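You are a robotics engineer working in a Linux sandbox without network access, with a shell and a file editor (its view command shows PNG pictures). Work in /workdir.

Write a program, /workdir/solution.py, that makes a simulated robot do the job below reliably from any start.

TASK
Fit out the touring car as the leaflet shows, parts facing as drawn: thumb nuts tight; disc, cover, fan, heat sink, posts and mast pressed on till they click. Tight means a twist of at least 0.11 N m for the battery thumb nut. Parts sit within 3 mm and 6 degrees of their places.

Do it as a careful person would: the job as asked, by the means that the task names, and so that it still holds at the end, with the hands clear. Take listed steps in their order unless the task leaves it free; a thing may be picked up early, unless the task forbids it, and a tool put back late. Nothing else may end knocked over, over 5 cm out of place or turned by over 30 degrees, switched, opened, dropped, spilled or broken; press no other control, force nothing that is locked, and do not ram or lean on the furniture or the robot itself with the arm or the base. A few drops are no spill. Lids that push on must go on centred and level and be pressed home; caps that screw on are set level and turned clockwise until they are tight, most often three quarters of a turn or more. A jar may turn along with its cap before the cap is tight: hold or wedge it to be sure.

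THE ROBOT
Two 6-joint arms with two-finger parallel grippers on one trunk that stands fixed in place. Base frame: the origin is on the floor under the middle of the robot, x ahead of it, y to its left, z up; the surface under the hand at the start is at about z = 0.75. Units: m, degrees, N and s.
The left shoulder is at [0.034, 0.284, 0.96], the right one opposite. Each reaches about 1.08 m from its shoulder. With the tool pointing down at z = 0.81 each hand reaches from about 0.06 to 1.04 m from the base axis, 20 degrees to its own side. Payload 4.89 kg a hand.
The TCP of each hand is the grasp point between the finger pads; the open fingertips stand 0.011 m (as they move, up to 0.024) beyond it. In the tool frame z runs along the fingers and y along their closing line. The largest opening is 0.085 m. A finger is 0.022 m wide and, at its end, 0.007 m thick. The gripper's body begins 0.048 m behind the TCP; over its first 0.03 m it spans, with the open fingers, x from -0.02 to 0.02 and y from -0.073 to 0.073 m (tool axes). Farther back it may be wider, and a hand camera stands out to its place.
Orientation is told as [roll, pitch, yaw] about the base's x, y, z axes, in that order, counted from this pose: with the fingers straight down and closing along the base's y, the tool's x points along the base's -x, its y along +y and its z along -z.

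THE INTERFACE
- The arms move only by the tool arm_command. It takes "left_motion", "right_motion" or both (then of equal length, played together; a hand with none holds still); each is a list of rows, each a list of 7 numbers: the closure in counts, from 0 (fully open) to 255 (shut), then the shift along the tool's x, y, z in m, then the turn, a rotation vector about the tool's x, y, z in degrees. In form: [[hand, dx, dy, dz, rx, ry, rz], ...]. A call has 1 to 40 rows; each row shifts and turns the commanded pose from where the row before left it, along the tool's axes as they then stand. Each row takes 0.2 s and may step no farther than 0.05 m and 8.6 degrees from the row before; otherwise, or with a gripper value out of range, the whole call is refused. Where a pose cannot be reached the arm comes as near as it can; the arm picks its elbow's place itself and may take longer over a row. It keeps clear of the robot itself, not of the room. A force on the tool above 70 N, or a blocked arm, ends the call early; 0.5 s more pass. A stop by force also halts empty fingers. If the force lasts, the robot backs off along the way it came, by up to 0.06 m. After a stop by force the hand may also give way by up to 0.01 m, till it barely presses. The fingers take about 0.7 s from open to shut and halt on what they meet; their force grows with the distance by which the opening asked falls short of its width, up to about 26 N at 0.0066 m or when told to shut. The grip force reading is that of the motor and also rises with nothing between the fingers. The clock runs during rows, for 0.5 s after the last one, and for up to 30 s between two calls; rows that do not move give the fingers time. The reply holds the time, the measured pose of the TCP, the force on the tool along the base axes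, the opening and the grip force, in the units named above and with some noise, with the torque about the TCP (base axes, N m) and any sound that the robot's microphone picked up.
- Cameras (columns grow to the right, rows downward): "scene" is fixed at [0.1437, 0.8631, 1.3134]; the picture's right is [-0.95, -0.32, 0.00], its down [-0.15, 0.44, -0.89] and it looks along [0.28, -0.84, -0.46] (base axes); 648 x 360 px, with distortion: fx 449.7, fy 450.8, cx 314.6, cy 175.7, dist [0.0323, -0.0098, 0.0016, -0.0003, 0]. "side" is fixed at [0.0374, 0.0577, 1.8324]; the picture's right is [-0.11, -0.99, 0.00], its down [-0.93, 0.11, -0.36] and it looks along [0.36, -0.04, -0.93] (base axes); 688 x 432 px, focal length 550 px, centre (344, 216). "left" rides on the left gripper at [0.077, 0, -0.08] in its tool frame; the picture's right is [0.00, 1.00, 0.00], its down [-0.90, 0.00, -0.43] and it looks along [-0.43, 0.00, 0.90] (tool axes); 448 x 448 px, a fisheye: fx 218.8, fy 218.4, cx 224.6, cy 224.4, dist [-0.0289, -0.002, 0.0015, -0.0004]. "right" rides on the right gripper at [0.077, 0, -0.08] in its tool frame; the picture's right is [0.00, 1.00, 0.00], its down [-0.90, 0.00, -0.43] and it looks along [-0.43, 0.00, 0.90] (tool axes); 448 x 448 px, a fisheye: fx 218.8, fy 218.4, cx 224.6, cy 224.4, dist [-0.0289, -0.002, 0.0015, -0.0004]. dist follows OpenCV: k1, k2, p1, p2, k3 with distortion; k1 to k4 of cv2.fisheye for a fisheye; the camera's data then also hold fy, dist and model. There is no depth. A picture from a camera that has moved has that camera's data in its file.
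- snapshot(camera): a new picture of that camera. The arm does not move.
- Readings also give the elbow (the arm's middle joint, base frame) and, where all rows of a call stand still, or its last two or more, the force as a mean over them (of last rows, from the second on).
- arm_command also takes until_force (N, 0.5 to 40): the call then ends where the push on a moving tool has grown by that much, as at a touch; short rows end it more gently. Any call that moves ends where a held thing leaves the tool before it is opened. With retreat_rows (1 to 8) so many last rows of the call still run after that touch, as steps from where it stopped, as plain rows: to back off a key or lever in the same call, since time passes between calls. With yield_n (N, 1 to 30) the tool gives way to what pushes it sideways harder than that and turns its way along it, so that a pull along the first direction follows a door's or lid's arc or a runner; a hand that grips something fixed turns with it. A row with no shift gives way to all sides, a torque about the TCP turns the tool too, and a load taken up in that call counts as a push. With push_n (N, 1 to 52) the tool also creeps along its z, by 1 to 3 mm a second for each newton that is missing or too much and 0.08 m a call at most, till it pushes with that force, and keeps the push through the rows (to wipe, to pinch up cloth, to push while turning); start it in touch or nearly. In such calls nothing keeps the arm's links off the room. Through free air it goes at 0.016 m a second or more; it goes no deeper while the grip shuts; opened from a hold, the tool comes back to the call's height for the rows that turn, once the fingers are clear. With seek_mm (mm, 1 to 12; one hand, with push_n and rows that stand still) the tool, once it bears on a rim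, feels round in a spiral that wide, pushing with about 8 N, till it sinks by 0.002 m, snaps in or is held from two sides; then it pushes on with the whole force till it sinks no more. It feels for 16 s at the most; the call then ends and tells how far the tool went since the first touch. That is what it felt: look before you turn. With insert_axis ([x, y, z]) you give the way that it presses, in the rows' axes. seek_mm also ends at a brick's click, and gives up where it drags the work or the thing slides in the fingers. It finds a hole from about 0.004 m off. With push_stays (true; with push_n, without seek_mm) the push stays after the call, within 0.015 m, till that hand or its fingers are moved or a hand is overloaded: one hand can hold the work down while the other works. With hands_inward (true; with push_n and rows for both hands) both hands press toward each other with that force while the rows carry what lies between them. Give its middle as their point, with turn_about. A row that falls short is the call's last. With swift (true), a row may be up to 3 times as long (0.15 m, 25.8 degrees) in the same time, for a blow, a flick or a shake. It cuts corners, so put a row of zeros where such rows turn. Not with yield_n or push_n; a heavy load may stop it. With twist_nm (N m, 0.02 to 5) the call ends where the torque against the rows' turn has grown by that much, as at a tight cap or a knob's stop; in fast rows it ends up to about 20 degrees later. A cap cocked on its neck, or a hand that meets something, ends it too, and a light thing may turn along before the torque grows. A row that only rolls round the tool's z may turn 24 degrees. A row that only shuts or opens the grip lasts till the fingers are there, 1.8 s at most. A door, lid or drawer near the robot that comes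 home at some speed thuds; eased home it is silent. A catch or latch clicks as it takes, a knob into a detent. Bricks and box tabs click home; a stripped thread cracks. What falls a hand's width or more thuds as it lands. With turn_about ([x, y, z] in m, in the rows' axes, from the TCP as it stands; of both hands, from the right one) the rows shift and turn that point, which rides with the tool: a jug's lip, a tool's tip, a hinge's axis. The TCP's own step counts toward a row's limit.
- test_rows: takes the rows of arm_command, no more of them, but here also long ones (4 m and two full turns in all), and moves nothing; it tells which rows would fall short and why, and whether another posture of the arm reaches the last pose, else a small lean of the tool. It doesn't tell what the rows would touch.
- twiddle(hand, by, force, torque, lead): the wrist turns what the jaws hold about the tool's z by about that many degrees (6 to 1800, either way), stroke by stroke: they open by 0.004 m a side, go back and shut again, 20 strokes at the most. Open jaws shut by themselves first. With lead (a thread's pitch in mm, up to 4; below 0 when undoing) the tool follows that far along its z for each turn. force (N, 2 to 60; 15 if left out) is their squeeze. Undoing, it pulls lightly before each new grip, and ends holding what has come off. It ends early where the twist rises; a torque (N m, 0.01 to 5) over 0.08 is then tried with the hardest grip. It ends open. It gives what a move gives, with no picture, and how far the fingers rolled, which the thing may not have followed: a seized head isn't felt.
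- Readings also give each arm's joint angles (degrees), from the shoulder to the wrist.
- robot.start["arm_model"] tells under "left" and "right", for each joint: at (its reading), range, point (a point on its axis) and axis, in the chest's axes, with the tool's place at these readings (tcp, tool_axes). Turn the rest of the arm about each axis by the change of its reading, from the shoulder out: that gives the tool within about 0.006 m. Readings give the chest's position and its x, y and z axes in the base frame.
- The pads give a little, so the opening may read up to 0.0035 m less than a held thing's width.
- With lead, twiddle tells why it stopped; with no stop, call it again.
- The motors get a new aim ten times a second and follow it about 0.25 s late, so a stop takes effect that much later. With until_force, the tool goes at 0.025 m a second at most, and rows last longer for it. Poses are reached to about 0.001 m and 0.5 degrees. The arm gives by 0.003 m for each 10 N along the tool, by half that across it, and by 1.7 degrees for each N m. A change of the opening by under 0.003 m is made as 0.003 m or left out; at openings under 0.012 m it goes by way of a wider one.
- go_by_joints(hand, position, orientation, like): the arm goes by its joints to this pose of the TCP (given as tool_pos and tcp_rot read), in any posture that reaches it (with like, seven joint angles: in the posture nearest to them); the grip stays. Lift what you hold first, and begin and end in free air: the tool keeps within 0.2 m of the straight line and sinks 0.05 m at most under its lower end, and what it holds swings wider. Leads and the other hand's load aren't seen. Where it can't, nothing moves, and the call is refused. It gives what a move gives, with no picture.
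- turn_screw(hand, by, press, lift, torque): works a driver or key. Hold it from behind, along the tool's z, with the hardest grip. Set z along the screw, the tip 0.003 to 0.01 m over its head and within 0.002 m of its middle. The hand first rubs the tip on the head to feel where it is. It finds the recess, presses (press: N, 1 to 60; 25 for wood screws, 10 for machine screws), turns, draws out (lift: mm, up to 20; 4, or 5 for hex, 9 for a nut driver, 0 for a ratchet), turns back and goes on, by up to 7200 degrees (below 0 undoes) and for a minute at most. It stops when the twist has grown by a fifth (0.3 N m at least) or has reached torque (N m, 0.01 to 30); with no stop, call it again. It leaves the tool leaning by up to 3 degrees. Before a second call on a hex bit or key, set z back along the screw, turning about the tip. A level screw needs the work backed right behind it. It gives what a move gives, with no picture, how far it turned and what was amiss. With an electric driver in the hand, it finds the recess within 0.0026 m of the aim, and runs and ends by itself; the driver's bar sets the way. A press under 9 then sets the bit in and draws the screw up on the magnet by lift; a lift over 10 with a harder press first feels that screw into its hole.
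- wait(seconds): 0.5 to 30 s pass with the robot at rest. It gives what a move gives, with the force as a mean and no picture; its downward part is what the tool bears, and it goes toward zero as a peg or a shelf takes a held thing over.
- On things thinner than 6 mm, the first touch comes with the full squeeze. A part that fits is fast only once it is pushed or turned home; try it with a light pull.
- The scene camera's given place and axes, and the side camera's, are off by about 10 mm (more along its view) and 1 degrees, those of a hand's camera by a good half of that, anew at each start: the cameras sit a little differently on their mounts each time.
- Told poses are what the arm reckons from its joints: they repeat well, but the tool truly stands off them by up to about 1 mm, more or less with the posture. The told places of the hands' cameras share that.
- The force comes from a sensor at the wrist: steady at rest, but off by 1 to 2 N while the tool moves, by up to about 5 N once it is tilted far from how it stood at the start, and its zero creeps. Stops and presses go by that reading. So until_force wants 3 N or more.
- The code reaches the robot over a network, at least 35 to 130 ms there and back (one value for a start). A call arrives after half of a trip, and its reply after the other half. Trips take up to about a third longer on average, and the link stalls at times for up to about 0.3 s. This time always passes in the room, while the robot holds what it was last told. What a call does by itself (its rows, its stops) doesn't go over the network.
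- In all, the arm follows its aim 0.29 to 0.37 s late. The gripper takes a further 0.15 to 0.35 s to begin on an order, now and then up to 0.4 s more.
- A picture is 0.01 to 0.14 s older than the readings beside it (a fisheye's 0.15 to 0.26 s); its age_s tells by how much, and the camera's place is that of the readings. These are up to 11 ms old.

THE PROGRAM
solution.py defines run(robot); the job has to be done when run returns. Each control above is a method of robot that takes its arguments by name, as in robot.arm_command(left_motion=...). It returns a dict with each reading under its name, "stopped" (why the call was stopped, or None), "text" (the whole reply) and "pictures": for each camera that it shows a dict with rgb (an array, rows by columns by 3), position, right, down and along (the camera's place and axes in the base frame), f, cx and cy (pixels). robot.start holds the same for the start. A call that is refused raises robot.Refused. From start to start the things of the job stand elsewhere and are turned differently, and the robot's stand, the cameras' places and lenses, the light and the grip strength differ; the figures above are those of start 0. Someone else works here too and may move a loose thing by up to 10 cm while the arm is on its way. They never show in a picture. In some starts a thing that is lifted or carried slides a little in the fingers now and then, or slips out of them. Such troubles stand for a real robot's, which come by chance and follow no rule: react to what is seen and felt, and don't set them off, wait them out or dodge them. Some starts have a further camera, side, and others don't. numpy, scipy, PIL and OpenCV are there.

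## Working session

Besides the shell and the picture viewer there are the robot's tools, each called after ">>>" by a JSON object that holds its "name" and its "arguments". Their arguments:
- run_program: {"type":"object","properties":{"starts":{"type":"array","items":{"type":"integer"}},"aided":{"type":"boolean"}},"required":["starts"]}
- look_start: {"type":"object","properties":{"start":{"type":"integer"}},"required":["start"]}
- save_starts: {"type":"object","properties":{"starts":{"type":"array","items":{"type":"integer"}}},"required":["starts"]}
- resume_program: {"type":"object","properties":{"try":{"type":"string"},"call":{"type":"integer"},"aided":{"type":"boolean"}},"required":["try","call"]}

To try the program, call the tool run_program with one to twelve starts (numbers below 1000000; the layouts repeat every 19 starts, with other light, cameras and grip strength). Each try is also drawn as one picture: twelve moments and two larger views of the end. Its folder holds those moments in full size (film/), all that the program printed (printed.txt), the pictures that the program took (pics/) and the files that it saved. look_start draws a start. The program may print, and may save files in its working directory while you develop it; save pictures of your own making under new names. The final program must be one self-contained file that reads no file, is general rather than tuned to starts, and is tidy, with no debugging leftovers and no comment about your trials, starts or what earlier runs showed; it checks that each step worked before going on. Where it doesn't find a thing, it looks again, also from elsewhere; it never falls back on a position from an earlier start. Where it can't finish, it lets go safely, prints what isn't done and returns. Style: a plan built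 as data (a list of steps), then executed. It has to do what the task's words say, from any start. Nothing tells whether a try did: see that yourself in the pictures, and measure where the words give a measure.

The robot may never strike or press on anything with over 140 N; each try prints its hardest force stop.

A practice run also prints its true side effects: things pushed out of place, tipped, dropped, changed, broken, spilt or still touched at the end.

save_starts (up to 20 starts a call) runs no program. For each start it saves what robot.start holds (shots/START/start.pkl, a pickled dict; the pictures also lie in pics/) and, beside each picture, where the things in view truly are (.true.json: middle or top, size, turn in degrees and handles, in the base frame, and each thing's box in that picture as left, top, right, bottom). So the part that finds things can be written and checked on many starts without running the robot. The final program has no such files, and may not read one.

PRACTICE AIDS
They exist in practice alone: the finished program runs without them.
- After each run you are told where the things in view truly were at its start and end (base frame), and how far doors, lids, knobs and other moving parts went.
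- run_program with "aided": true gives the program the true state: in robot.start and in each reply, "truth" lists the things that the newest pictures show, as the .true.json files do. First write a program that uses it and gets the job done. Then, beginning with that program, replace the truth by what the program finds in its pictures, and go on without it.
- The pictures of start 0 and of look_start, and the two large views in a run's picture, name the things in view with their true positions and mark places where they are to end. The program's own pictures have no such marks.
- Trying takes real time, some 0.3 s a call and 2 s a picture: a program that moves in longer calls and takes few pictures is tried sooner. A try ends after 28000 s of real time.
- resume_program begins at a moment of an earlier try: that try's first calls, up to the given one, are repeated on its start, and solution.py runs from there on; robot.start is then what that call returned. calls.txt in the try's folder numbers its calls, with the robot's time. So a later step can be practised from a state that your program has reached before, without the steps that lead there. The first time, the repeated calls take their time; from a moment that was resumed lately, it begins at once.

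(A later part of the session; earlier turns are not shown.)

```bash
cd /workdir && cat src/40_arm.py src/50_planning.py src/60_cell.py
```

```text
# ---------------------------------------------------------------------------------------------
# The arms
# ---------------------------------------------------------------------------------------------

HAND_DOWN = turn(Y, 180)
TRUNK = Solid([box("dark", (-200, 150), 1100, (0, 960))])
ROW_SHIFT, ROW_TURN, ROW_COUNT = 45.0, 8.2, 40


class Trouble(Exception):
    """Something did not go as planned."""


def signed_angle(a, b, axis):
    return np.degrees(np.arctan2(np.cross(a, b) @ axis, a @ b - (a @ axis) * (b @ axis)))


def wrapped(angle, middle=0.0):
    return (angle - middle + 180) % 360 - 180 + middle


class Linkage:
    """The six joints of an arm in the base frame, kept in the posture that they start in."""

    def __init__(self, model, chest):
        self.used = used = [i for i, (low, high) in enumerate(model["range"]) if high > low]
        self.angles, self.ranges = np.array(model["at"])[used], np.array(model["range"])[used]
        self.axes = unit(np.array(model["axis"])[used] @ chest[:3, :3].T)
        self.points = moved(chest, 1000 * np.array(model["point"])[used])
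        self.tool = chest @ pose_of(np.transpose(model["tool_axes"]), 1000 * np.array(model["tcp"]))
        self.wrist = self.points[4] + self.axes[4] * ((self.points[5] - self.points[4]) @ self.axes[4])

    def joint(self, index, change):
        return shift(*self.points[index]) @ turn(self.axes[index], change) @ shift(*-self.points[index])

    def solve(self, tool, slack):
        """The joint angles for a tool pose and the places of elbow and wrist, or None."""
        axes, points, motion = self.axes, self.points, tool @ inverse(self.tool)
        up, across, wrist = axes[0], axes[1], moved(motion, self.wrist)
        reach = (wrist - points[0]) * (1, 1, 0)
        aside = (self.wrist - points[0]) @ across / length(reach)
        if abs(aside) > 0.8:
            return None
        ahead = np.cross(across, Z)
        first = signed_angle(ahead, reach, up) - up[2] * np.degrees(np.arcsin(aside))
        swung = inverse(self.joint(0, first)) @ motion
        last_axis = swung[:3, :3] @ axes[5]
        fifth_axis = unit(np.cross(across, last_axis)) * np.sign(np.cross(across, axes[5]) @ axes[4])
        pitch = signed_angle(axes[4], fifth_axis, across)
        fourth_point = moved(swung, self.wrist) + turn(across, pitch)[:3, :3] @ (points[3] - self.wrist)
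        upper, lower, span = (v - (v @ across) * across for v in
                              (points[2] - points[1], points[3] - points[2], fourth_point - points[1]))
        cosine = (span @ span - upper @ upper - lower @ lower) / (2 * length(upper) * length(lower))
        if abs(cosine) > 0.99 - slack / 500:
            return None
        third = np.degrees(np.arccos(cosine)) - signed_angle(upper, lower, across)
        second = signed_angle(upper + turn(across, third)[:3, :3] @ lower, span, across)
        levelled = inverse(turn(across, pitch)) @ swung
        fifth = signed_angle(axes[5], levelled[:3, :3] @ axes[5], axes[4])
        sixth = signed_angle(axes[4], (inverse(turn(axes[4], fifth)) @ levelled)[:3, :3] @ axes[4], axes[5])
        changes = np.array([first, second, third, second + third - pitch, fifth, sixth])
        angles = wrapped(self.angles + changes, self.ranges.mean(1))
        if (angles < self.ranges[:, 0] + slack).any() or (angles > self.ranges[:, 1] - slack).any():
            return None
        elbow = moved(self.joint(1, second), points[2])
        return angles, np.vstack([moved(self.joint(0, first), np.array([elbow, fourth_point])), wrist])


class Arm:
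    """One arm with its hand and camera. Its poses are in the bench's frame, as it sees that."""

    def __init__(self, robot, side):
        self.robot, self.side, self.reading = robot, side, robot.start
        chest = pose_of(np.transpose(robot.start["chest axes"]), 1000 * np.array(robot.start["chest position"]))
        self.linkage = Linkage(robot.start["arm_model"][side], chest)
        self.base, self.mount, self.palette = SAME, CAMERA_MOUNT, None
        self.counts, self.snaps = counts_for(self.opening), 0

    def read(self, name):
        return np.array(self.reading[f"{self.side}_{name}"], float)

    @property
    def tool(self):
        rotation = Rotation.from_euler("xyz", self.read("tcp_rot"), degrees=True).as_matrix()
        return self.base @ pose_of(rotation, 1000 * self.read("tool_pos")) @ HAND_DOWN

    @property
    def opening(self):
        return 1000 * float(self.read("width"))

    def posture(self, tool, slack=6):
        """The joint angles for a tool pose and the places of elbow and wrist, or None."""
        solution = self.linkage.solve(inverse(self.base) @ tool, slack)
        return solution and (solution[0], moved(self.base, solution[1]))

    @property
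    def angles(self):
        return self.read("joint angles")[self.linkage.used]

    def rows(self, way, stride=ROW_SHIFT):
        rows, here = [], self.tool
        for there in way:
            twist = twist_between(here, there)
            count = int(np.ceil(max(length(twist[:3]) / stride, length(twist[3:]) / ROW_TURN, 1e-9)))
            for done in np.arange(count) / count:
                step = twist[:3] @ turn(twist[3:], done)[:3, :3] / count / 1000
                rows.append([self.counts, *step.tolist(), *(twist[3:] / count).tolist()])
            here = there
        return rows

    def still(self, count):
        return [[self.counts] + [0.0] * 6] * count

    def call(self, control, **arguments):
        """Use one of the robot's controls, and tell why it was stopped, if it was."""
        try:
            self.reading = control(**arguments)
        except self.robot.Refused as refusal:
            raise Trouble(f"the robot refused: {refusal}") from refusal
        self.snaps += "snap" in str(self.reading.get("heard"))
        DEBUG(self, arguments)
        return self.reading["stopped"]

    def send(self, rows, **options):
        for start in range(0, len(rows), ROW_COUNT):
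            motion = {f"{self.side}_motion": rows[start:start + ROW_COUNT]}
            if self.call(self.robot.arm_command, **motion, **options):
                break
        return self.reading["stopped"]

    def follow(self, way, stride=ROW_SHIFT):
        """Go through free air along the poses of a way."""
        stopped = self.send(self.rows(way, stride) + self.still(1))
        if stopped or length((self.tool - way[-1])[:3, 3]) > 6:
            raise Trouble(f"the {self.side} arm did not arrive: {stopped or 'it fell short'}")

    def feel(self, *way, force=4, stride=4):
        """Go along a way, but stop at a touch; tell how far its end is then."""
        self.send(self.rows(way, stride) + self.still(1), until_force=force)
        return length((self.tool - way[-1])[:3, 3])

    def push(self, force, way=(), **options):
        """Press straight down, on the spot or along a way."""
        rows = self.rows(way, 3) if way else self.still(6)
        self.send(rows, push_n=force, insert_axis=(-self.tool[2, :3]).tolist(), **options)

    def set_opening(self, opening):
        self.counts = counts_for(opening)
        self.send(self.still(3))

    def twiddle(self, degrees, torque, lead):
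        """Screw on what is between the fingers, and tell why that ended early, if it did."""
        stopped = self.call(self.robot.twiddle, hand=self.side, by=degrees, torque=torque, lead=lead)
        self.counts = counts_for(self.opening)
        return stopped

    def picture(self):
        return View(self.robot.snapshot(camera=self.side)["pictures"][self.side], self)


# ---------------------------------------------------------------------------------------------
# Keeping clear: the scene as points, routes and viewpoints
# ---------------------------------------------------------------------------------------------

CLOUD_LEVELS = (0, 48, 1.5), (48, 115, 4.0), (115, 330, 10.0)
DETOURS = sorted(product(range(0, 280, 20), (0, 70, 150)), key=sum)
ARM_RADIUS = 68.0


@dataclass(eq=False)
class Part:
    """One part and where it was last seen, with the places and the grips that have come to nothing."""
    kind: Kind
    pose: np.ndarray = None
    fitted: bool = False
    mirages: list = field(default_factory=list)
    bad_grips: list = field(default_factory=list)

    @property
    def place(self):
        return self.pose[:3, 3]


@dataclass
class Scene:
    parts: list
    leaflet: np.ndarray = None

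    def things(self, without=None):
        """Everything that stands on the bench, as solids with their poses."""
        fixed = [(CAR, SAME), (FIXTURES, SAME), (BIN, SAME), (LEAFLET, self.leaflet)]
        loose = [(part.kind.solid, part.pose) for part in self.parts if part is not without]
        return [(solid, pose) for solid, pose in fixed + loose if pose is not None]

    def cloud(self, centre, without=None, levels=CLOUD_LEVELS):
        """Points on the bench and its things, the sparser the farther they are from a centre."""
        (x0, x1), (y0, y1) = BOARD
        points = [moved(pose, solid.cloud) for solid, pose in self.things(without)]
        points += [np.linspace((*a, 0), (*b, 0), 600) for a, b in
                   (((x0, y0), (x1, y0)), ((x0, y1), (x1, y1)), ((x0, y0), (x0, y1)), ((x1, y0), (x1, y1)))]
        points, chosen = np.vstack(points), []
        for near, far, step in levels:
            steps = np.arange(-far, far, step)
            floor = centre + np.stack(np.meshgrid(steps, steps, [0]), -1).reshape(-1, 3)
            floor[:, 2] = ground(floor)
            ring = np.vstack([points, floor])
            distance = length(ring - centre)
            ring = ring[(distance >= near) & (distance < far)]
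            chosen.append(ring[np.unique(np.floor(ring / step) @ (1, 2e3, 4e6), return_index=True)[1]])
        return np.vstack(chosen).astype(np.float32)

    def tops(self, without=None):
        """A floor that has the broad tops of the things as well, for points that are not far below them."""
        heights = np.full((700, 500), TABLE_TOP, np.float32)

        def cells(points):
            return tuple(np.int32(points[..., i] / 2 + size / 2).clip(0, size - 1)
                         for i, size in enumerate(heights.shape))

        for solid, pose in self.things(without):
            if solid not in (BIN, LEAFLET):
                points = moved(pose, solid.cloud)
                np.maximum.at(heights, cells(points), points[:, 2])
        heights = cv2.erode(cv2.dilate(heights, np.ones((2, 2))), np.ones((4, 4)))

        def floor(points):
            top = heights[cells(points)]
            return np.maximum(np.where(points[..., 2] > top - 15, top, TABLE_TOP), ground(points))

        return floor


def headroom(tool, cloud, blocks, margin):
    """How far the hand can advance from a pose before it comes within a margin of a cloud."""
    x, y, z = moved(inverse(tool).astype(np.float32), cloud).T
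    y, least = np.abs(y), np.inf
    near = (np.abs(x) < 115) & (y < 90)
    x, y, z = x[near], y[near], z[near]
    for x0, x1, y0, y1, front, extra in blocks.tolist():
        room = margin + extra
        inside = (x > x0 - room) & (x < x1 + room) & (y > y0 - room) & (y < y1 + room)
        least = min(least, z[inside].min(initial=np.inf) - front - min(margin, 1 + margin ** 2 / 12) - extra)
    return least


def lean_of(tool):
    """The tilt that takes a hand from pointing straight down to this pose, as a rotation vector."""
    axis = np.cross(-Z, tool[:3, 2])
    return unit(axis) * np.degrees(np.arctan2(length(axis), -tool[2, 2]))


def spin_of(tool):
    return signed_angle(-X, (turn(lean_of(tool), -1) @ tool)[:3, 0], Z)


def hand_pose(place, spin, lean=(0, 0, 0)):
    return placed(turn(lean) @ turn(Z, spin) @ HAND_DOWN, place)


def raised(pose, height):
    return shift(z=height) @ pose


def sweep(start, end, spin):
    """Poses from one to another, close together, the hand spinning by so many degrees."""
    leans, first = np.array([lean_of(start), lean_of(end)]), spin_of(start)
    count = max(length(end[:3, 3] - start[:3, 3]) / 22, np.hypot(spin, length(leans[1] - leans[0])) / 8, 1)
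    return [hand_pose(start[:3, 3] + share * (end - start)[:3, 3], first + share * spin,
                      leans[0] + share * (leans[1] - leans[0]))
            for share in np.linspace(0, 1, int(np.ceil(count)) + 1)[1:]]


class Planner:
    """Finds poses and ways for one arm that keep it off the scene, the wall and the other arm."""

    def __init__(self, scene, arm, other):
        self.scene, self.arm, self.other = scene, arm, other

    def joints(self, tool, beside=None):
        """The joint angles for a pose in which the arm's links are free, or None."""
        posture = self.arm.posture(tool)
        if posture is None:
            return None
        angles, (elbow, forearm, wrist) = posture
        links = np.vstack([np.linspace(elbow, forearm, 5), (forearm + wrist) / 2, wrist])
        gaps = [links[:, 0] - WALL_X, links[:, 2] - 40, BIN.clearance(links),
                TRUNK.clearance(moved(inverse(self.arm.base), links))]
        if self.scene.leaflet is not None:
            gaps.append(LEAFLET.clearance(moved(inverse(self.scene.leaflet), links)))
        if beside is not None:
            gaps.append(length(np.vstack([links, tool[:3, 3]])[:, None] - beside) - ARM_RADIUS)
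        return angles if min(gap.min() for gap in gaps) > ARM_RADIUS else None

    def other_links(self):
        tool = self.other.tool
        elbow, forearm, wrist = self.other.posture(tool, slack=-4)[1]
        return np.vstack([np.linspace(elbow, forearm, 5), np.linspace(wrist, tool[:3, 3], 4),
                          (tool @ self.other.mount)[:3, 3]])

    def route(self, goal, load=None):
        """The lowest free way to a pose. A load is a part with the hand's pose in its frame."""
        start, blocks = self.arm.tool, hand_blocks(self.arm.opening, self.arm.opening)
        if load:
            corners = moved(inverse(load[1]), load[0].kind.solid.corners)
            low, high = corners.min(0), corners.max(0)
            blocks = np.vstack([blocks, (low[0], high[0], 0, max(-low[1], high[1]), high[2], 0)])
        middle = (start[:3, 3] + goal[:3, 3]) / 2
        reach = length(goal[:3, 3] - middle) + 330
        cloud = self.scene.cloud(middle, load and load[0], [(0, reach, 7.0)])
        beside, last = self.other_links(), self.joints(goal)
        if last is None:
            raise Trouble("the pose is out of reach")
        expected = (last - self.arm.angles) @ (self.arm.linkage.axes[:, 2] * (1, 0, 0, 0, 0, 1))
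        spin = wrapped(spin_of(goal) - spin_of(start), expected)

        def free(way, margin):
            for pose in way:
                away = min(length(pose[:3, 3] - end[:3, 3]) for end in (start, goal))
                if away > 3 and (self.joints(pose, beside) is None
                                 or headroom(pose, cloud, blocks, min(margin, away / 3)) < 0):
                    return False
            return True

        direct = sweep(start, goal, spin)
        if free(direct, 10):
            return direct
        for margin, (rise, inward) in product((10, 1), DETOURS):
            height = min(start[2, 3], goal[2, 3]) + rise
            up, over = (shift(0, inward * (end[1, 3] < 60), max(height - end[2, 3], 0)) @ end for end in (start, goal))
            legs = sweep(start, up, 0), sweep(up, over, spin), sweep(over, goal, 0)
            if free(legs[2], margin) and free(legs[0], margin) and free(legs[1], 10):
                return sum(legs if margin > 1 else [leg + leg[-1:] * 2 for leg in legs], [])
        raise Trouble("there is no free way")

    def approach(self, goal, standoff):
        """A free way to a pose from which the hand can advance straight to a goal."""
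        for more in (0, 30, 70, 120):
            with suppress(Trouble):
                return self.route(goal @ shift(z=-standoff - more))
        raise Trouble("there is no free way")

    def rub(self, part, tool, opening):
        """A measure of how far a part and the hand on it would reach into their surroundings after some shifts."""
        cloud, blocks = self.scene.cloud(part.place, part), hand_blocks(opening, opening)
        near = cloud[length(cloud - part.place) < part.kind.solid.radius + 70]

        def depth(offset):
            points = moved(inverse(part.pose), near - offset)
            points = points[length(points) < part.kind.solid.radius + 2]
            return max(-part.kind.solid.clearance(points).min(initial=0),
                       min(-headroom(shift(*offset) @ tool, cloud, blocks, 0.3), 5))

        start = depth(0 * Z)
        return lambda offsets: max(map(depth, offsets)) - start

    def way_out(self, part):
        """The way to lift a part that has just been gripped: straight up, unless something stands over it."""
        tool = self.arm.tool
        rub = self.rub(part, tool, self.arm.opening)
        slopes = [unit(spin[:3, 0] + rise * Z) for rise, spin in product((1.5, 0.5, 0.08), ANY_WAY[::2])]
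        for offset in [20 * Z, -30 * tool[:3, 2]] + [reach * slope for reach in (20, 45) for slope in slopes]:
            if rub(np.vstack([np.linspace(offset / 8, offset, 8), offset + np.outer(range(6, 70, 6), Z)])) < 0.8:
                return shift(*offset) @ tool
        return raised(tool, 20)

    def effort(self, tool, angles):
        """What it takes to get to a pose with these joint angles, in about seconds."""
        return np.abs(angles - self.arm.angles).max() / 40 + length(tool[:3, 3] - self.arm.tool[:3, 3]) / 400

    def viewpoints(self, target, size, nearest, slants, part):
        """Hand poses that show a place of some size, or a part there, from no nearer than a distance."""
        cloud = self.scene.cloud(target, levels=[(0, 130, 5.0), (130, 430, 10.0)])
        screens = self.scene.things(part)
        blocks, beside = hand_blocks(WIDE_OPEN, WIDE_OPEN), self.other_links()
        sight, found = turn(Y, -18)[:3, 2], []
        spots = target + size * np.array([0 * X, X / 2, -X / 2, Y / 2, -Y / 2])
        for spin, slant in product(range(0, 360, 30), slants):
            facing = turn(Z, spin) @ HAND_DOWN @ turn(Y, 18 - slant)
            for distance in nearest + np.array([0, 18, 40, 70, 110]):
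                tool = placed(facing, target - facing[:3, :3] @ (distance * sight + CAMERA_MOUNT[:3, 3]))
                angles = self.joints(tool, beside) if headroom(tool, cloud, blocks, 9) > 3 else None
                if angles is not None:
                    eye = (tool @ CAMERA_MOUNT)[:3, 3]
                    found.append(Viewpoint(tool, angles, eye, 1 - hidden(eye, spots, screens).mean()))
                    break
        return found


@dataclass(eq=False)
class Viewpoint:
    tool: np.ndarray
    angles: np.ndarray
    eye: np.ndarray
    in_sight: float


# ---------------------------------------------------------------------------------------------
# The work cell: getting about and looking
# ---------------------------------------------------------------------------------------------

PARKS = {"left": hand_pose((380, 500, 1150), 0), "right": hand_pose((330, -350, 1170), 0)}
SURVEY_COLUMNS = {"left": (0, 140, 270, 380), "right": (-140, -280, -420)}
SURVEY_ROWS = (200, 40, -150)
SEEN_WELL, SEEN = 0.42, 0.34


class Cell:
    """Both arms and what they know of the bench. One arm works while the other is parked."""

    def __init__(self, robot, scene):
        self.robot, self.scene = robot, scene
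        self.arms = [Arm(robot, side) for side in ("left", "right")]
        self.planners = {arm: Planner(scene, arm, other) for arm, other in (self.arms, self.arms[::-1])}
        self.parked, self.sighted = set(), list(self.arms)

    def park(self, arm):
        if arm not in self.parked:
            arm.follow(self.planners[arm].route(arm.base @ PARKS[arm.side]))
            self.parked.add(arm)

    def call_up(self, arm):
        """Give an arm the bench to itself."""
        self.park(self.planners[arm].other)
        self.parked.discard(arm)
        return self.planners[arm]

    def nearest_arm(self, place):
        return self.sighted[-1 if place[0] < -100 else 0]

    def set_opening(self, arm, opening):
        """Open or shut the empty hand, higher up if there is no room for that where it is."""
        if abs(arm.opening - opening) > 1:
            tool, blocks = arm.tool, hand_blocks(*sorted((max(arm.opening, 0), opening)))
            cloud = self.scene.cloud(tool[:3, 3])
            rise = next((rise for rise in range(0, 120, 15) if headroom(raised(tool, rise), cloud, blocks, 4) > 0), 0)
            if rise:
                arm.follow([raised(tool, rise)], 15)
            arm.set_opening(opening)

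    def look(self, arm, target, size, nearest, count, slants, part=None):
        """Pictures of a place from directions that differ, are open and are easy to get to."""
        planner, views = self.call_up(arm), []
        self.set_opening(arm, WIDE_OPEN)
        choices = planner.viewpoints(np.asarray(target, float), size, nearest, slants, part)

        def merit(choice):
            sight = unit(choice.eye - target)
            apart = min([length(sight - unit(view.eye - target)) for view in views], default=0)
            return (4 * choice.in_sight + 3 * min(apart, 0.9) - length(choice.eye - target) / 60
                    - 0.25 * planner.effort(choice.tool, choice.angles))

        while choices and len(views) < count:
            choice = max(choices, key=merit)
            choices.remove(choice)
            try:
                way = planner.route(choice.tool)
            except Trouble:
                continue
            arm.follow(way)
            views.append(arm.picture())
        return views

    def overlook(self, arm, offset=0):
        """Pictures of an arm's share of the table."""
        columns = SURVEY_COLUMNS[arm.side]
        if len(self.sighted) == 1:
            columns = sorted(sum(SURVEY_COLUMNS.values(), ()))
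        return [view for index, x in enumerate(columns) for y in SURVEY_ROWS[::(-1) ** index]
                for view in self.look(arm, (x + offset, y - offset / 2, 0), 30, 215, 1, (18,))]

    def get_bearings(self):
        """Find the bench and the leaflet, calibrate the cameras and look for all the parts."""
        first = [View(self.robot.start["pictures"][arm.side], arm) for arm in self.arms]
        glares = [(view.rgb.min(2) > 250).mean() for view in first]
        first = [view for view, glare in zip(first, glares) if glare < 0.15 or glare == min(glares)]
        self.sighted, base = [view.arm for view in first], inverse(rough_bench(first))
        for arm in self.arms:
            arm.base = base
        self.scene.leaflet, survey = find_leaflet(first), []
        for arm in self.sighted:
            views = self.look(arm, (0, 20, 42), 60, 200, 6, (8, 30))
            calibrate(arm, views, [BOARD_TOP], (9, 6, 3))
            calibrate(arm, views, [BOARD_TOP, BAY_TOPS], (1.5, 1.0))
            self.scene.leaflet = find_leaflet(first + views)
            views += self.overlook(arm)
            agreement = calibrate(arm, views, [BOARD_TOP, BAY_TOPS], (1.0, 0.8))
            note(f"{arm.side} agreement {agreement:.2f} glare {glares}")
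            if agreement > 0.45:
                arm.palette = Palette(views, self.scene.things())
                survey += views
        self.sighted = [arm for arm in self.sighted if arm.palette]
        if not self.sighted:
            raise Trouble("the cameras do not show the car")
        find_parts(self.scene, survey)

    def close_up(self, arm, part):
        """A finder with pictures of the place where a part is thought to be."""
        radius, things = part.kind.solid.radius, self.scene.things(part)
        views = self.look(arm, part.place, radius, 95 + 0.6 * radius, 3, (15, 45), part)
        KEEP("close", part, views)
        if len(views) < 2:
            raise Trouble(f"the {arm.side} camera cannot get a view of it")
        floor = ground if part.place[2] < DECK_TOP else self.scene.tops(part)
        return Finder(part.kind, [Evidence(view, things) for view in views], things, floor)

    def inspect(self, arm, part, trusted):
        """Measure a part's pose from close by, and tell whether it is there. A trusted pose is tried first."""
        finder = self.close_up(arm, part)
        fit = finder.polish(part.pose) if trusted else None
        if not fit or fit.support < SEEN_WELL:
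            fit = finder.locate(part.pose)
        note(f"  seen {fit.support:.2f} odds {fit.odds / (fit.pixels + 1):.1f} {show_pose(fit.pose)}")
        if fit.support < SEEN:
            return False
        part.pose = squared(part.kind, fit.pose)
        if part.kind.lettering:
            part.pose = lettered(part.kind, part.pose, [witness.view for witness in finder.evidence])
        return True

    def search(self, part):
        """Look for a part round the place where it was, and then all over the table."""
        place, part.pose, tops = None if part.pose is None else part.place, None, self.scene.tops(part)

        def sweeps():
            if place is not None:
                arm, middle = self.nearest_arm(place), place * (1, 1, 0)
                yield [view for side in (X + Y, Y - X, -X - Y, X - Y)
                       for view in self.look(arm, middle + 45 * side, 30, 200, 1, (18,))], SEARCH_ROUNDS[:4]
            offset = RANDOM.uniform(-50, 50)
            yield [view for arm in self.sighted for view in self.overlook(arm, offset)], SEARCH_ROUNDS

        for views, rounds in sweeps():
            KEEP("search", part, views)
            for floor in (tops, ground):
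                find_parts(self.scene, views, floor, rounds)
                if part.pose is not None:
                    return
        part.mirages.clear()
        raise Trouble("it is nowhere to be seen")
```

```bash
cd /workdir && cat src/52_grips.py src/55_calibration.py dev/x_dev.py dev/x_exp.py
```

```text
# ---------------------------------------------------------------------------------------------
# Choosing grips
# ---------------------------------------------------------------------------------------------

# The room between each finger and the part, the margin round the hand, and what that stance costs.
STANCES = (5.0, 3.0, 0.0), (3.5, 1.5, 0.6), (2.2, 0.6, 1.8)
STEEPEST, LEAST_FIRM = 66.0, 0.22


class Hold:
    """A way to put the pads on a handle: the tool's frame when the fingertips are at its middle."""

    def __init__(self, kind, handle, frame):
        self.kind, self.handle, self.width = kind, handle, handle.width
        self.frame = handle.frame @ frame @ shift(z=-fingertip(handle.width))

    @cached_property
    def patch(self):
        """Points of the handle in the tool's frame."""
        wide, high = self.handle.size
        x, z = np.meshgrid((spread(min(wide / 2, 16)) - 0.5) * wide, (spread(min(high / 1.5, 16)) - 0.5) * high)
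        return moved(inverse(self.frame) @ self.handle.frame, np.c_[x.ravel(), 0 * x.ravel(), z.ravel()])

    @cached_property
    def deepest(self):
        """How far the hand can advance before it meets the part itself or has the whole handle."""
        blocks = hand_blocks(self.width, self.width + 2 * STANCES[0][0])
        blocks[:5, 2] += 1.2
        whole = min(self.patch[:, 2].max() - fingertip(self.width) + 3, 14)
        return min(headroom(self.frame, self.kind.solid.cloud, blocks, 1.0), whole)

    @cached_property
    def least_looseness(self):
        return self.looseness(self.deepest)

    def looseness(self, advance):
        """What speaks against the grip at some depth: a small patch, or one far from the part's middle."""
        inward = PAD_WIDTH / 2 - np.abs(self.patch[:, 0])
        behind = fingertip(self.width) + advance - self.patch[:, 2]
        depths = np.min([inward, behind, PAD_LENGTH - behind, (inward + behind - 2.6) / np.sqrt(2)], 0)
        covered, (wide, high) = np.clip((depths - 0.5) / 2.5, 0, 1), self.handle.size
        firm = covered.mean() * high / 11 if self.handle.round else np.sqrt(covered.mean() * wide * high) / 14
        if firm < LEAST_FIRM:
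            return np.inf
        middle = covered @ self.patch / covered.sum()
        return 1.5 / min(firm, 1) - 1.5 + length(moved(self.frame, middle)[:2]) / 12 + abs(middle[0]) / 20


@lru_cache(maxsize=2)
def holds_of(kind):
    holds = [Hold(kind, handle, turn(Y, angle) @ flip @ shift(aside)) for handle, angle, flip, aside in
             product(kind.handles, range(0, 360, 15), TWO_WAYS, range(-14, 15, 2))]
    return np.array(holds), np.array([hold.frame[:3, :3] for hold in holds])


def slant(directions):
    """The angle between some directions and straight down."""
    return np.degrees(np.arccos(np.clip(-directions[..., 2], -1, 1)))


def awkwardness(tools):
    """What it costs to hold the hand turned in these ways."""
    slants, rolls = slant(tools[..., :3, 2]), np.abs(slant(tools[..., :3, 1]) - 90)
    return np.where((slants < STEEPEST) & (rolls < 50), slants / 60 + rolls / 30, np.inf)


def tilt_of(kind, rotations):
    """How far a part is from standing as it does on the car, whichever way it faces."""
    ups = np.array([like[:3, 2] for like in kind.fits])
    return np.degrees(np.arccos(np.clip((rotations[..., 2, :3] @ ups.T).max(-1), -1, 1)))


def askew(kind, rotations):
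    """How far a part is from lying flat on one of its sides."""
    ups = rotations[..., 2, :3]
    if kind.axis is None:
        return np.degrees(np.arccos(np.abs(ups).max(-1).clip(0, 1)))
    slope = np.degrees(np.arcsin(np.abs(ups @ kind.axis).clip(0, 1)))
    return slope if kind.lettering else np.minimum(slope, 90 - slope)


class OnSeat:
    """The ways to bring a part to its seat: in each of its like turns, and let go at each of some heights."""

    def __init__(self, kind, seat, heights):
        self.poses = np.array([raised(seat @ like, height) for height in heights for like in kind.fits])
        self.place = seat[:3, 3]

    def costs(self, frames):
        early = self.poses[:, 2, 3] - self.poses[0, 2, 3]
        return 2 * awkwardness(self.poses[:, None, :3, :3] @ frames) + early[:, None] / 5

    def pose(self, way, hold):
        return self.poses[way]


class OnSpot:
    """The ways to set a part down at a free place, the cheaper the nearer it gets to standing upright."""

    LEANS = [turn(Y, angle) for angle in range(-45, 61, 15)] + [turn(X, 45), turn(X, -45)]
    DETOUR = 14

    def __init__(self, planner, part, pose, place):
        self.kind, self.place, self.tilt = part.kind, place, tilt_of(part.kind, pose)
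        corners, skin = part.kind.solid.corners, part.kind.solid.skin(1.5)[0]
        foot = corners[corners[:, 2] < corners[:, 2].min() + 1]
        height = np.average(skin[:, 2], weights=skin[:, 6]) - foot[:, 2].min()
        tipping = np.degrees(np.arctan(np.ptp(foot[:, :2], axis=0).min() / 2 / height))
        self.tipping = 5 if part.kind.lettering else 0.74 * tipping
        ways = list(product((0.3, 2.5, 5)[:2 + (self.tipping > 20)], self.LEANS, ANY_WAY[::2]))
        self.drops = np.array([drop for drop, _, _ in ways])
        self.tools = np.array([spin @ HAND_DOWN @ lean for _, lean, spin in ways])

        cloud, blocks = planner.scene.cloud(place, part), hand_blocks(10, 45)
        leaning = [placed(spin @ turn(Y, 60) @ HAND_DOWN @ turn(Z, 180), place + 8 * Z) @ shift(z=-35)
                   for spin in ANY_WAY]
        shut = np.array([headroom(tool, cloud, blocks, 3) < 0 or planner.joints(tool) is None for tool in leaning])
        self.cramped = 2.0 * shut + 1.0 * np.roll(shut, 1) + 1.0 * np.roll(shut, -1)

    @staticmethod
    def heading(rotations):
        return np.round(np.degrees(np.arctan2(rotations[..., 1, 2], rotations[..., 0, 2])) / 15).astype(int)

    def rule_out(self, pose):
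        self.cramped[(self.heading(pose) + np.arange(-1, 2)) % len(ANY_WAY)] += 10

    def costs(self, frames):
        """A part that is left on its side should point to where the hand can lean for the next grip."""
        rotations = self.tools[:, None, :3, :3].astype(np.float32) @ np.float32(frames).transpose(0, 2, 1)
        tilts, skews = tilt_of(self.kind, rotations), askew(self.kind, rotations)
        ahead = (3 + tilts / 12 + self.DETOUR * (tilts > self.tilt - 25)
                 + (tilts > 50) * self.cramped[self.heading(rotations) % len(ANY_WAY)])
        costs = np.select([tilts < self.tipping, (skews < 12) | (np.abs(tilts - self.tilt) < 10)], [0, ahead], np.inf)
        return costs + skews / 12 + (awkwardness(self.tools) + self.drops / 4)[:, None]

    def pose(self, way, hold):
        pose = placed(self.tools[way] @ inverse(hold.frame), self.place)
        return raised(pose, self.drops[way] + self.place[2] - moved(pose, self.kind.solid.corners)[:, 2].min())


@dataclass
class Grip:
    """How a part is taken and where it is put: the tool's pose in the part's frame, and the openings."""
    hold: np.ndarray
    width: float
    opening: float
    release: float
    goal: np.ndarray
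    seats: bool
    cost: float


def choose_grip(planner, part, pose, target, budget=3000):
    """The best grip by which an arm can take a part from a pose and bring it to a target, or None."""
    clouds = [planner.scene.cloud(place, part) for place in (pose[:3, 3], target.place)]
    since, known, best = planner.arm.angles, {}, None

    def headrooms(end, tool, width):
        """How far the hand can advance from a pose in each stance, and its joint angles there."""
        key = end, width, *tool.round(1).ravel().tolist()
        if key not in known:
            rooms = [headroom(tool, clouds[end], hand_blocks(width, width + 2 * room), margin)
                     for room, margin, _ in STANCES]
            known[key] = rooms, planner.joints(tool) if rooms[-1] > -8 else None
        return known[key]

    holds, frames = holds_of(part.kind)
    costs = awkwardness(pose[:3, :3] @ frames)
    for tool in part.bad_grips:
        costs = costs + 3 * (((pose[:3, :3] @ frames) * tool[:3, :3]).sum((1, 2)) > 2.85)
    holds, frames, costs = (values[np.isfinite(costs)] for values in (holds, frames, costs))
    costs = costs + target.costs(frames)
    for index in np.flatnonzero(np.isfinite(costs).any(0)):
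        costs[:, index] += holds[index].least_looseness
    blocked, hopeful = set(), np.flatnonzero(np.isfinite(costs))
    for way, index in zip(*np.unravel_index(hopeful[np.argsort(costs.flat[hopeful], kind="stable")], costs.shape)):
        hold, cost = holds[index], costs[way, index]
        if cost >= (best.cost if best else np.inf) or len(known) > budget:
            break
        if index in blocked:
            continue
        takes, first = headrooms(0, pose @ hold.frame, hold.width)
        if first is None or hold.looseness(min(hold.deepest, takes[-1])) == np.inf:
            blocked.add(index)
            continue
        goal = target.pose(way, hold)
        puts, last = headrooms(1, goal @ hold.frame, hold.width)
        if last is None:
            continue
        cost += (np.abs(first - since).max() + np.abs(last - first).max()) / 1500 - hold.least_looseness
        for (take, (opening, _, cramp)), (put, (release, _, pinch)) in product(zip(takes, STANCES), zip(puts, STANCES)):
            advance = min(hold.deepest, take, put)
            total = cost + cramp + pinch + hold.looseness(advance)
            if total < (best.cost if best else np.inf):
                best = Grip(hold.frame @ shift(z=advance), hold.width, hold.width + 2 * opening,
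                            hold.width + 2 * release, goal, isinstance(target, OnSeat), total)
    return best


def free_spots(planner, part):
    """Places on an arm's side of the board that have much room round them and are near a part, the best first."""
    columns = (-100, 380) if planner.arm.side == "left" else (-380, 100)
    spots = plan_grid(np.arange(*columns, 10), np.arange(*BOARD[1], 10), 0).reshape(-1, 3)
    spots = spots[within(spots, BOARD, part.kind.solid.radius + 12)]
    points = np.vstack([moved(pose, solid.cloud[::6]) for solid, pose in planner.scene.things(part)])
    rooms = np.array([(length(points[:, :2] - spot[:2]) - 0.3 * points[:, 2]).min() for spot in spots])
    merits, chosen = np.minimum(rooms, part.kind.solid.radius + 60) - length(spots - part.place) / 25, []
    for index in np.argsort(-merits):
        if not chosen or rooms[index] > part.kind.solid.radius + 8 and min(length(spots[index] - chosen)) > 70:
            chosen.append(spots[index])
    return chosen[:3]


def plan_move(planner, part, seat, moves):
    """The grip that brings a part to its seat or, where that is awkward, to a place that it can go on from."""
    direct = choose_grip(planner, part, part.pose, seat)
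    if direct and direct.cost < 6 + 3 * moves:
        return direct

    def leads_on(pose, place):
        if tilt_of(part.kind, pose) < 50:
            return True
        onward = (choose_grip(planner, part, pose, seat)
                  or choose_grip(planner, part, pose, OnSpot(planner, part, pose, place)))
        return onward and onward.cost < 22

    fallback = None
    for place in free_spots(planner, part):
        spot = OnSpot(planner, part, part.pose, place)
        for _ in range(3):
            grip = choose_grip(planner, part, part.pose, spot)
            if grip is None:
                break
            if direct and direct.cost < grip.cost + 2:
                return direct
            if leads_on(grip.goal, place):
                return grip
            fallback = fallback or grip
            spot.rule_out(grip.goal)
    return direct or fallback


def presses(planner, part, depth):
    """Poses in which the shut fingertips touch the middle of a part's top and can go on down, the best first."""
    above = part.place + 100 * Z
    top = above - Z * part.kind.solid.cast(moved(inverse(part.pose), above), -part.pose[2:3, :3])[0][0]
    cloud, blocks, found = planner.scene.cloud(top, part), hand_blocks(0, 0), []
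    leans = [0 * X] + [angle * spin[:3, 0] for angle in (12, 25) for spin in ANY_WAY[::3]]
    for lean, spin in product(leans, range(0, 360, 30)):
        tool = hand_pose(top, spin, lean) @ shift(z=-fingertip(0))
        angles = planner.joints(tool)
        if angles is not None and headroom(raised(tool, -depth), cloud, blocks, 2) > 0:
            found.append((length(lean) / 3 + planner.effort(tool, angles), tool))
    return [tool for _, tool in sorted(found, key=lambda entry: entry[0])]


def plan_drag(planner, part):
    """Where to press on a part that cannot be gripped, and the shift that gives it the most room."""
    solid, cloud = part.kind.solid, planner.scene.cloud(part.place, part, [(0, 170, 4.0)])
    level = moved(part.pose, solid.corners)[:, 2].min()
    cloud = cloud[cloud[:, 2] > level + 4]

    def merit(offset):
        room = solid.clearance(moved(inverse(part.pose), cloud - offset)) - 0.2 * (cloud[:, 2] - level)
        return min(room.min(initial=25), 25) - length(offset) / 8

    offsets = [reach * spin[:3, 0] for reach in (10, 20, 35, 55) for spin in ANY_WAY[::2]]
    offsets = [offset for offset in offsets if within(part.place + offset, TABLE, 14) and all(
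        ground(part.place + offset + 10 * side) == ground(part.place) for side in (X, -X, Y, -Y))]
    offsets.sort(key=merit, reverse=True)
    for tool in presses(planner, part, 0)[:8]:
        rub = planner.rub(part, tool, 0)
        for offset in offsets[:12]:
            if rub(np.linspace(offset / 10, offset, 10)) < 0.8 and planner.joints(shift(*offset) @ tool) is not None:
                return tool, offset
    raise Trouble("no grip clears its surroundings")


# ---------------------------------------------------------------------------------------------
# Finding the bench, and how each camera sits on its hand
# ---------------------------------------------------------------------------------------------

BOARD_HEIGHT = 766.0


def rough_bench(views, step=6.0):
    """The bench's pose in the base frame: where a blue board on a wooden table fits the views best."""
    grid = plan_grid(np.arange(-500, 1700, step), np.arange(-1100, 1100, step), BOARD_HEIGHT)
    blueness = np.zeros(grid.shape[:2], np.float32)
    for view in views:
        pixels = view.project(grid)
        colours = view.sample(pixels)
        brightness = colours.mean(-1)
        tint = (colours[..., 2] - colours[..., 0]) / (3 * brightness + 60)
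        seen = view.covers(pixels, 0.02) & (brightness > 0.5 * np.percentile(view.rgb, 75))
        blueness += seen * np.clip((tint + 0.05) / 0.08, -1, 1)
    reach, fits = np.arange(-600, 600, step), []
    for heading in np.arange(0, 360, 1.5):
        local = moved(turn(Z, -heading), plan_grid(reach, reach, 0))
        wood = within(local, ((-520, 420), (-230, TABLE[1][1]))) & ~within(local, MAT)
        board = within(local, BOARD) & ~within(local, ((-160, 200), (-110, 95)))
        pattern = (1.0 * board - (wood & ~within(local, BOARD))).astype(np.float32)
        _, score, _, (j, i) = cv2.minMaxLoc(cv2.matchTemplate(blueness, pattern, cv2.TM_CCORR))
        fits.append((score, heading, i, j))
    _, heading, i, j = max(fits)
    return placed(turn(Z, heading), grid[i, j] + (600, 600, 0))


def calibrate(arm, views, solids, spreads):
    """Fit an arm's view of the bench and its camera's mount; tell what share of the edges agree."""
    stiffness = np.diag(1 / np.square([5, 5, 10, 0.8, 0.8, 0.8, 40, 40, 3, 0.02, 0.02, 5]))
    for spread_px in spreads:
        contours, jacobians, reach = [], [], 2 * spread_px + 1
        for view, solid in product(views, solids):
            contour = Contour(view, solid, SAME, [view.hand, (WHEELS, SAME)], reach)
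            contours.append(contour)
            jacobians.append(np.c_[-twist_jacobian(contour, view.camera), twist_jacobian(contour, SAME)])
        for view in views[:6] if spread_px < 2 else []:
            contour = Contour(view, finger_pads(view.opening), view.tool, (), reach)
            contours.append(contour)
            jacobians.append(np.pad(-twist_jacobian(contour, view.camera), ((0, 0), (0, 6))))
        bench = inverse(arm.base)
        level = placed(turn(Z, signed_angle(X, bench[:3, 0], Z)), (*bench[:2, 3], BOARD_HEIGHT))
        pull = stiffness @ np.r_[twist_between(arm.mount, CAMERA_MOUNT), twist_between(bench, level)]
        change, _ = solve_steps(contours, jacobians, stiffness, pull, spread_px * np.array([1, 0.8, 0.7, 0.7]))
        arm.mount, arm.base = twisted(arm.mount, change[:6]), inverse(twisted(bench, change[6:]))
    found, total = np.sum([contour.support() for contour in contours], 0)
    return found / total


def find_leaflet(views):
    """The pose of the leaflet on its stand behind the board: a white sheet on a darker table."""
    def border(inset):
        corners = np.array([(-211, 200), (-211, 0), (211, 0), (211, 200)]) + inset * np.array(
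            [(1, 0), (1, 1), (-1, 1), (-1, 0)])
        flat = np.vstack([np.linspace(a, b, 14) for a, b in zip(corners, corners[1:])])
        return moved(LEAFLET.prisms[0].frame, np.c_[flat, 0 * flat[:, 0]])

    headings = np.array([turn(Z, heading) for heading in range(-36, 37, 3)])
    places = plan_grid(range(-240, 240, 12), range(-330, -110, 10), TABLE_TOP + 3).reshape(-1, 3)
    scores = np.zeros((len(headings), len(places)))
    for view in views:
        paleness = view.rgb.min(2).astype(np.float32)
        paleness = cv2.blur(np.minimum(paleness / np.percentile(paleness, 95), 1), (5, 5))
        for heading, row in zip(headings, scores):
            inner, outer = (view.project(places[:, None] + moved(heading, border(inset))) for inset in (12, -12))
            row += ((view.sample(inner, paleness) - view.sample(outer, paleness)) * view.covers(outer, 0.03)).sum(1)
    best_heading, best_place = np.unravel_index(scores.argmax(), scores.shape)
    return refine(LEAFLET, placed(headings[best_heading], places[best_place]), views,
                  lambda view: [view.hand, (CAR, SAME)], (5, 3, 1.5), (20, 20, 0.3, 0.1, 0.1, 5))


import pickle, time, traceback, os, glob, re, fcntl
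KINDS = (MOTOR, CONTROLLER, RECEIVER, SERVO, HEAT_SINK, FAN, COVER, DISC, FOAM, TRANSPONDER, BATTERY, PLATE, STRAP, MAST, NUT, POST)
np.set_printoptions(suppress=True,linewidth=170,precision=1)
def show_pose(T): return f'{T[:3,3]} {Rotation.from_matrix(T[:3,:3]).as_euler("xyz",degrees=True).round()}'
LOG=open('log.txt','w'); DEV=dict(calls=0,t=0,keep=0,cell=None,skip=0,step=0,cpu=time.process_time())
os.makedirs('keep',exist_ok=True)
def note(*a): print(f"{DEV['calls']} {DEV['t']:.0f}",*a,file=LOG,flush=True)
class Halt(BaseException): pass
def DEBUG(arm,arguments):
    r=arm.reading; DEV['calls']+=1; DEV['t']=r['t']
    o={k:v for k,v in arguments.items() if 'motion' not in k and k not in('insert_axis','hand')}
    if r['stopped'] or r.get('heard') or 'push_n' in o:
        s=str(r['stopped'] or '')
        s=re.sub(r"stopped in row \d+ \(\w+ hand\): ","",s).replace('; the commanded pose is now the measured one','')
        s=re.sub(r"the force on the tool changed by as much as was asked.*","TOUCH",s)
        note(f"      > {' '.join(f'{k}={v}' for k,v in o.items())} z={arm.tool[2,3]:.1f} F={arm.read('contact_force').round()} w={arm.opening:.1f} {s[:140]} {r.get('heard') or ''}")
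    if os.path.exists('/workdir/tmp/stop'): raise Halt()
_picture=Arm.picture
def picture(self):
    DEV['calls']+=1
    return _picture(self)
Arm.picture=picture
def pack(views): return [{**{k:x for k,x in v.__dict__.items() if k in('told','opening','focal','centre','bend')},'png':cv2.imencode('.png',v.rgb)[1],'side':v.arm.side} for v in views]
def state(c): return dict(arms={a.side:(a.base,a.mount) for a in c.arms},leaflet=c.scene.leaflet,parts=[(KINDS.index(p.kind),p.pose) for p in c.scene.parts],sighted=[a.side for a in c.sighted],parked=[a.side for a in c.parked],counts={a.side:a.counts for a in c.arms},readings={a.side:{k:v for k,v in a.reading.items() if k.startswith(a.side)} for a in c.arms})
def KEEP(tag,part,views):
    c=DEV['cell']; DEV['keep']+=1
    pickle.dump(dict(state(c),views=pack(views),kind=part and KINDS.index(part.kind),pose=part and part.pose,index=c.scene.parts.index(part) if part in c.scene.parts else None),open(f"keep/{DEV['calls']:04d}_{tag}.pkl",'wb'))
_find_parts=find_parts
def find_parts(scene,views,*a):
    if not a: KEEP('survey',None,views)
    with open('/tmp/find.lock%d'%(os.getpid()%3),'w') as f:
        fcntl.flock(f,fcntl.LOCK_EX); _find_parts(scene,views,*a)
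_bearings=Cell.get_bearings
def get_bearings(c):
    DEV['cell']=c; st=c.robot.start
    if st['t']>0:
        for f in sorted(glob.glob('/workdir/runs/*/keep/step*.pkl'),reverse=True):
            D=pickle.load(open(f,'rb'))
            if abs(D['t']-st['t'])<1.5 and all(np.abs(np.subtract(D['readings'][s][s+'_tool_pos'],st[s+'_tool_pos'])).max()<0.002 for s in('left','right')): break
        else: note('no checkpoint'); raise Halt()
        note('resumed',f); P=pickle.load(open(os.path.dirname(f)+'/pal.pkl','rb'))
        for a in c.arms:
            a.base,a.mount=D['arms'][a.side]; a.counts=D['counts'][a.side]
            if P[a.side]: a.palette=Palette.__new__(Palette); a.palette.__dict__.update(P[a.side])
        c.sighted=[a for a in c.arms if a.side in D['sighted']]; c.parked={a for a in c.arms if a.side in D['parked']}
        c.scene.leaflet=D['leaflet']; DEV['skip']=D['step']; DEV['calls']=D['calls']
        for p,(k,T) in zip(c.scene.parts,D['parts']): p.pose=T
    else: _bearings(c)
    pickle.dump({a.side:a.palette and a.palette.__dict__ for a in c.arms},open('keep/pal.pkl','wb'))
Cell.get_bearings=get_bearings
_fit=Fitter.fit
def fit(self):
    i=PLAN.index(self.step)
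    if i<DEV['skip']: return
    pickle.dump(dict(state(self.cell),step=i,t=DEV['t'] or self.cell.robot.start['t'],calls=DEV['calls']),open(f"keep/step{i:02d}.pkl",'wb'))
    try: _fit(self)
    except Trouble: note('  GAVE UP'); raise
    except Exception:
        note('  EXCEPTION',traceback.format_exc()[-900:]); self.get_clear(); raise Trouble('exception')
Fitter.fit=fit
_run=run
def run(robot):
    try: _run(robot)
    except Halt: note('halted')
    except Exception: note('EXCEPTION',traceback.format_exc()[-1200:])
    note('end cpu',round(time.process_time()-DEV['cpu']))
def restore(robot,f):
    D=pickle.load(open(f,'rb')); c=Cell(robot,Scene([Part(KINDS[k],T) for k,T in D['parts']],D['leaflet'])); DEV['cell']=c
    for a in c.arms: a.base,a.mount=D['arms'][a.side]
    return c
def run(robot):
    c=restore(robot,'/workdir/runs/014_start14/keep/step00.pkl'); a=c.arms[0]; pl=c.call_up(a)
    def st(tag): note(tag,a.tool[:3,3],a.read('contact_force'),a.opening)
    T=hand_pose((300,20,40),0); a.follow(pl.route(T)); a.set_opening(0)
    for mode in (0,1,2):
        a.follow([T]); st('start'); a.feel(raised(T,-25)); st('touch'); a.push(28); st('push'); 
        if mode==0: note(a.reading['text'][:60],a.reading['text'][-400:])
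        if mode==1: a.send(a.still(3)); st('still')
        if mode==2: a.call(robot.wait,seconds=1); st('wait')
        a.send(a.rows([raised(a.tool,28)],8)+a.still(1)); st('up28')
    a.follow([raised(T,160)]); a.set_opening(46)
    out=[]; rng=np.random.default_rng(1); n=0
    while len(out)<260:
        arm=c.arms[len(out)>=170]; p=c.planners[arm]
        if len(out)==170 and n==0: c.park(a); c.call_up(arm); arm.follow(p.route(hand_pose((-200,50,220),0))); n=1
        place=np.array([rng.uniform(-100,380) if arm is a else rng.uniform(-420,-100),rng.uniform(60,260),rng.uniform(10,40)])
        G=hand_pose(place,rng.uniform(0,360),turn(Z,rng.uniform(0,360))[:3,0]*rng.uniform(15,65))
        q=p.joints(G)
        if q is None: continue
        expected=(q-arm.angles)@(arm.linkage.axes[:,2]*(1,0,0,0,0,1)); spin=wrapped(spin_of(G)-spin_of(arm.tool),expected)
        way=sweep(arm.tool,G,spin)[::-1][::2][::-1]; rows=[]; h=arm.tool
        for w in way: t=twist_between(h,w); rows.append([arm.counts,*(t[:3]/1000).tolist(),*t[3:].tolist()]); h=w
        t0=time.time()
        try: r=robot.test_rows(**{arm.side+'_motion':rows})
        except robot.Refused as e: r=dict(text='REFUSED '+str(e))
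        out.append((arm.side,G,q,len(rows),{k:v for k,v in r.items() if k!='pictures'},time.time()-t0))
    pickle.dump(out,open('tests.pkl','wb'))
```

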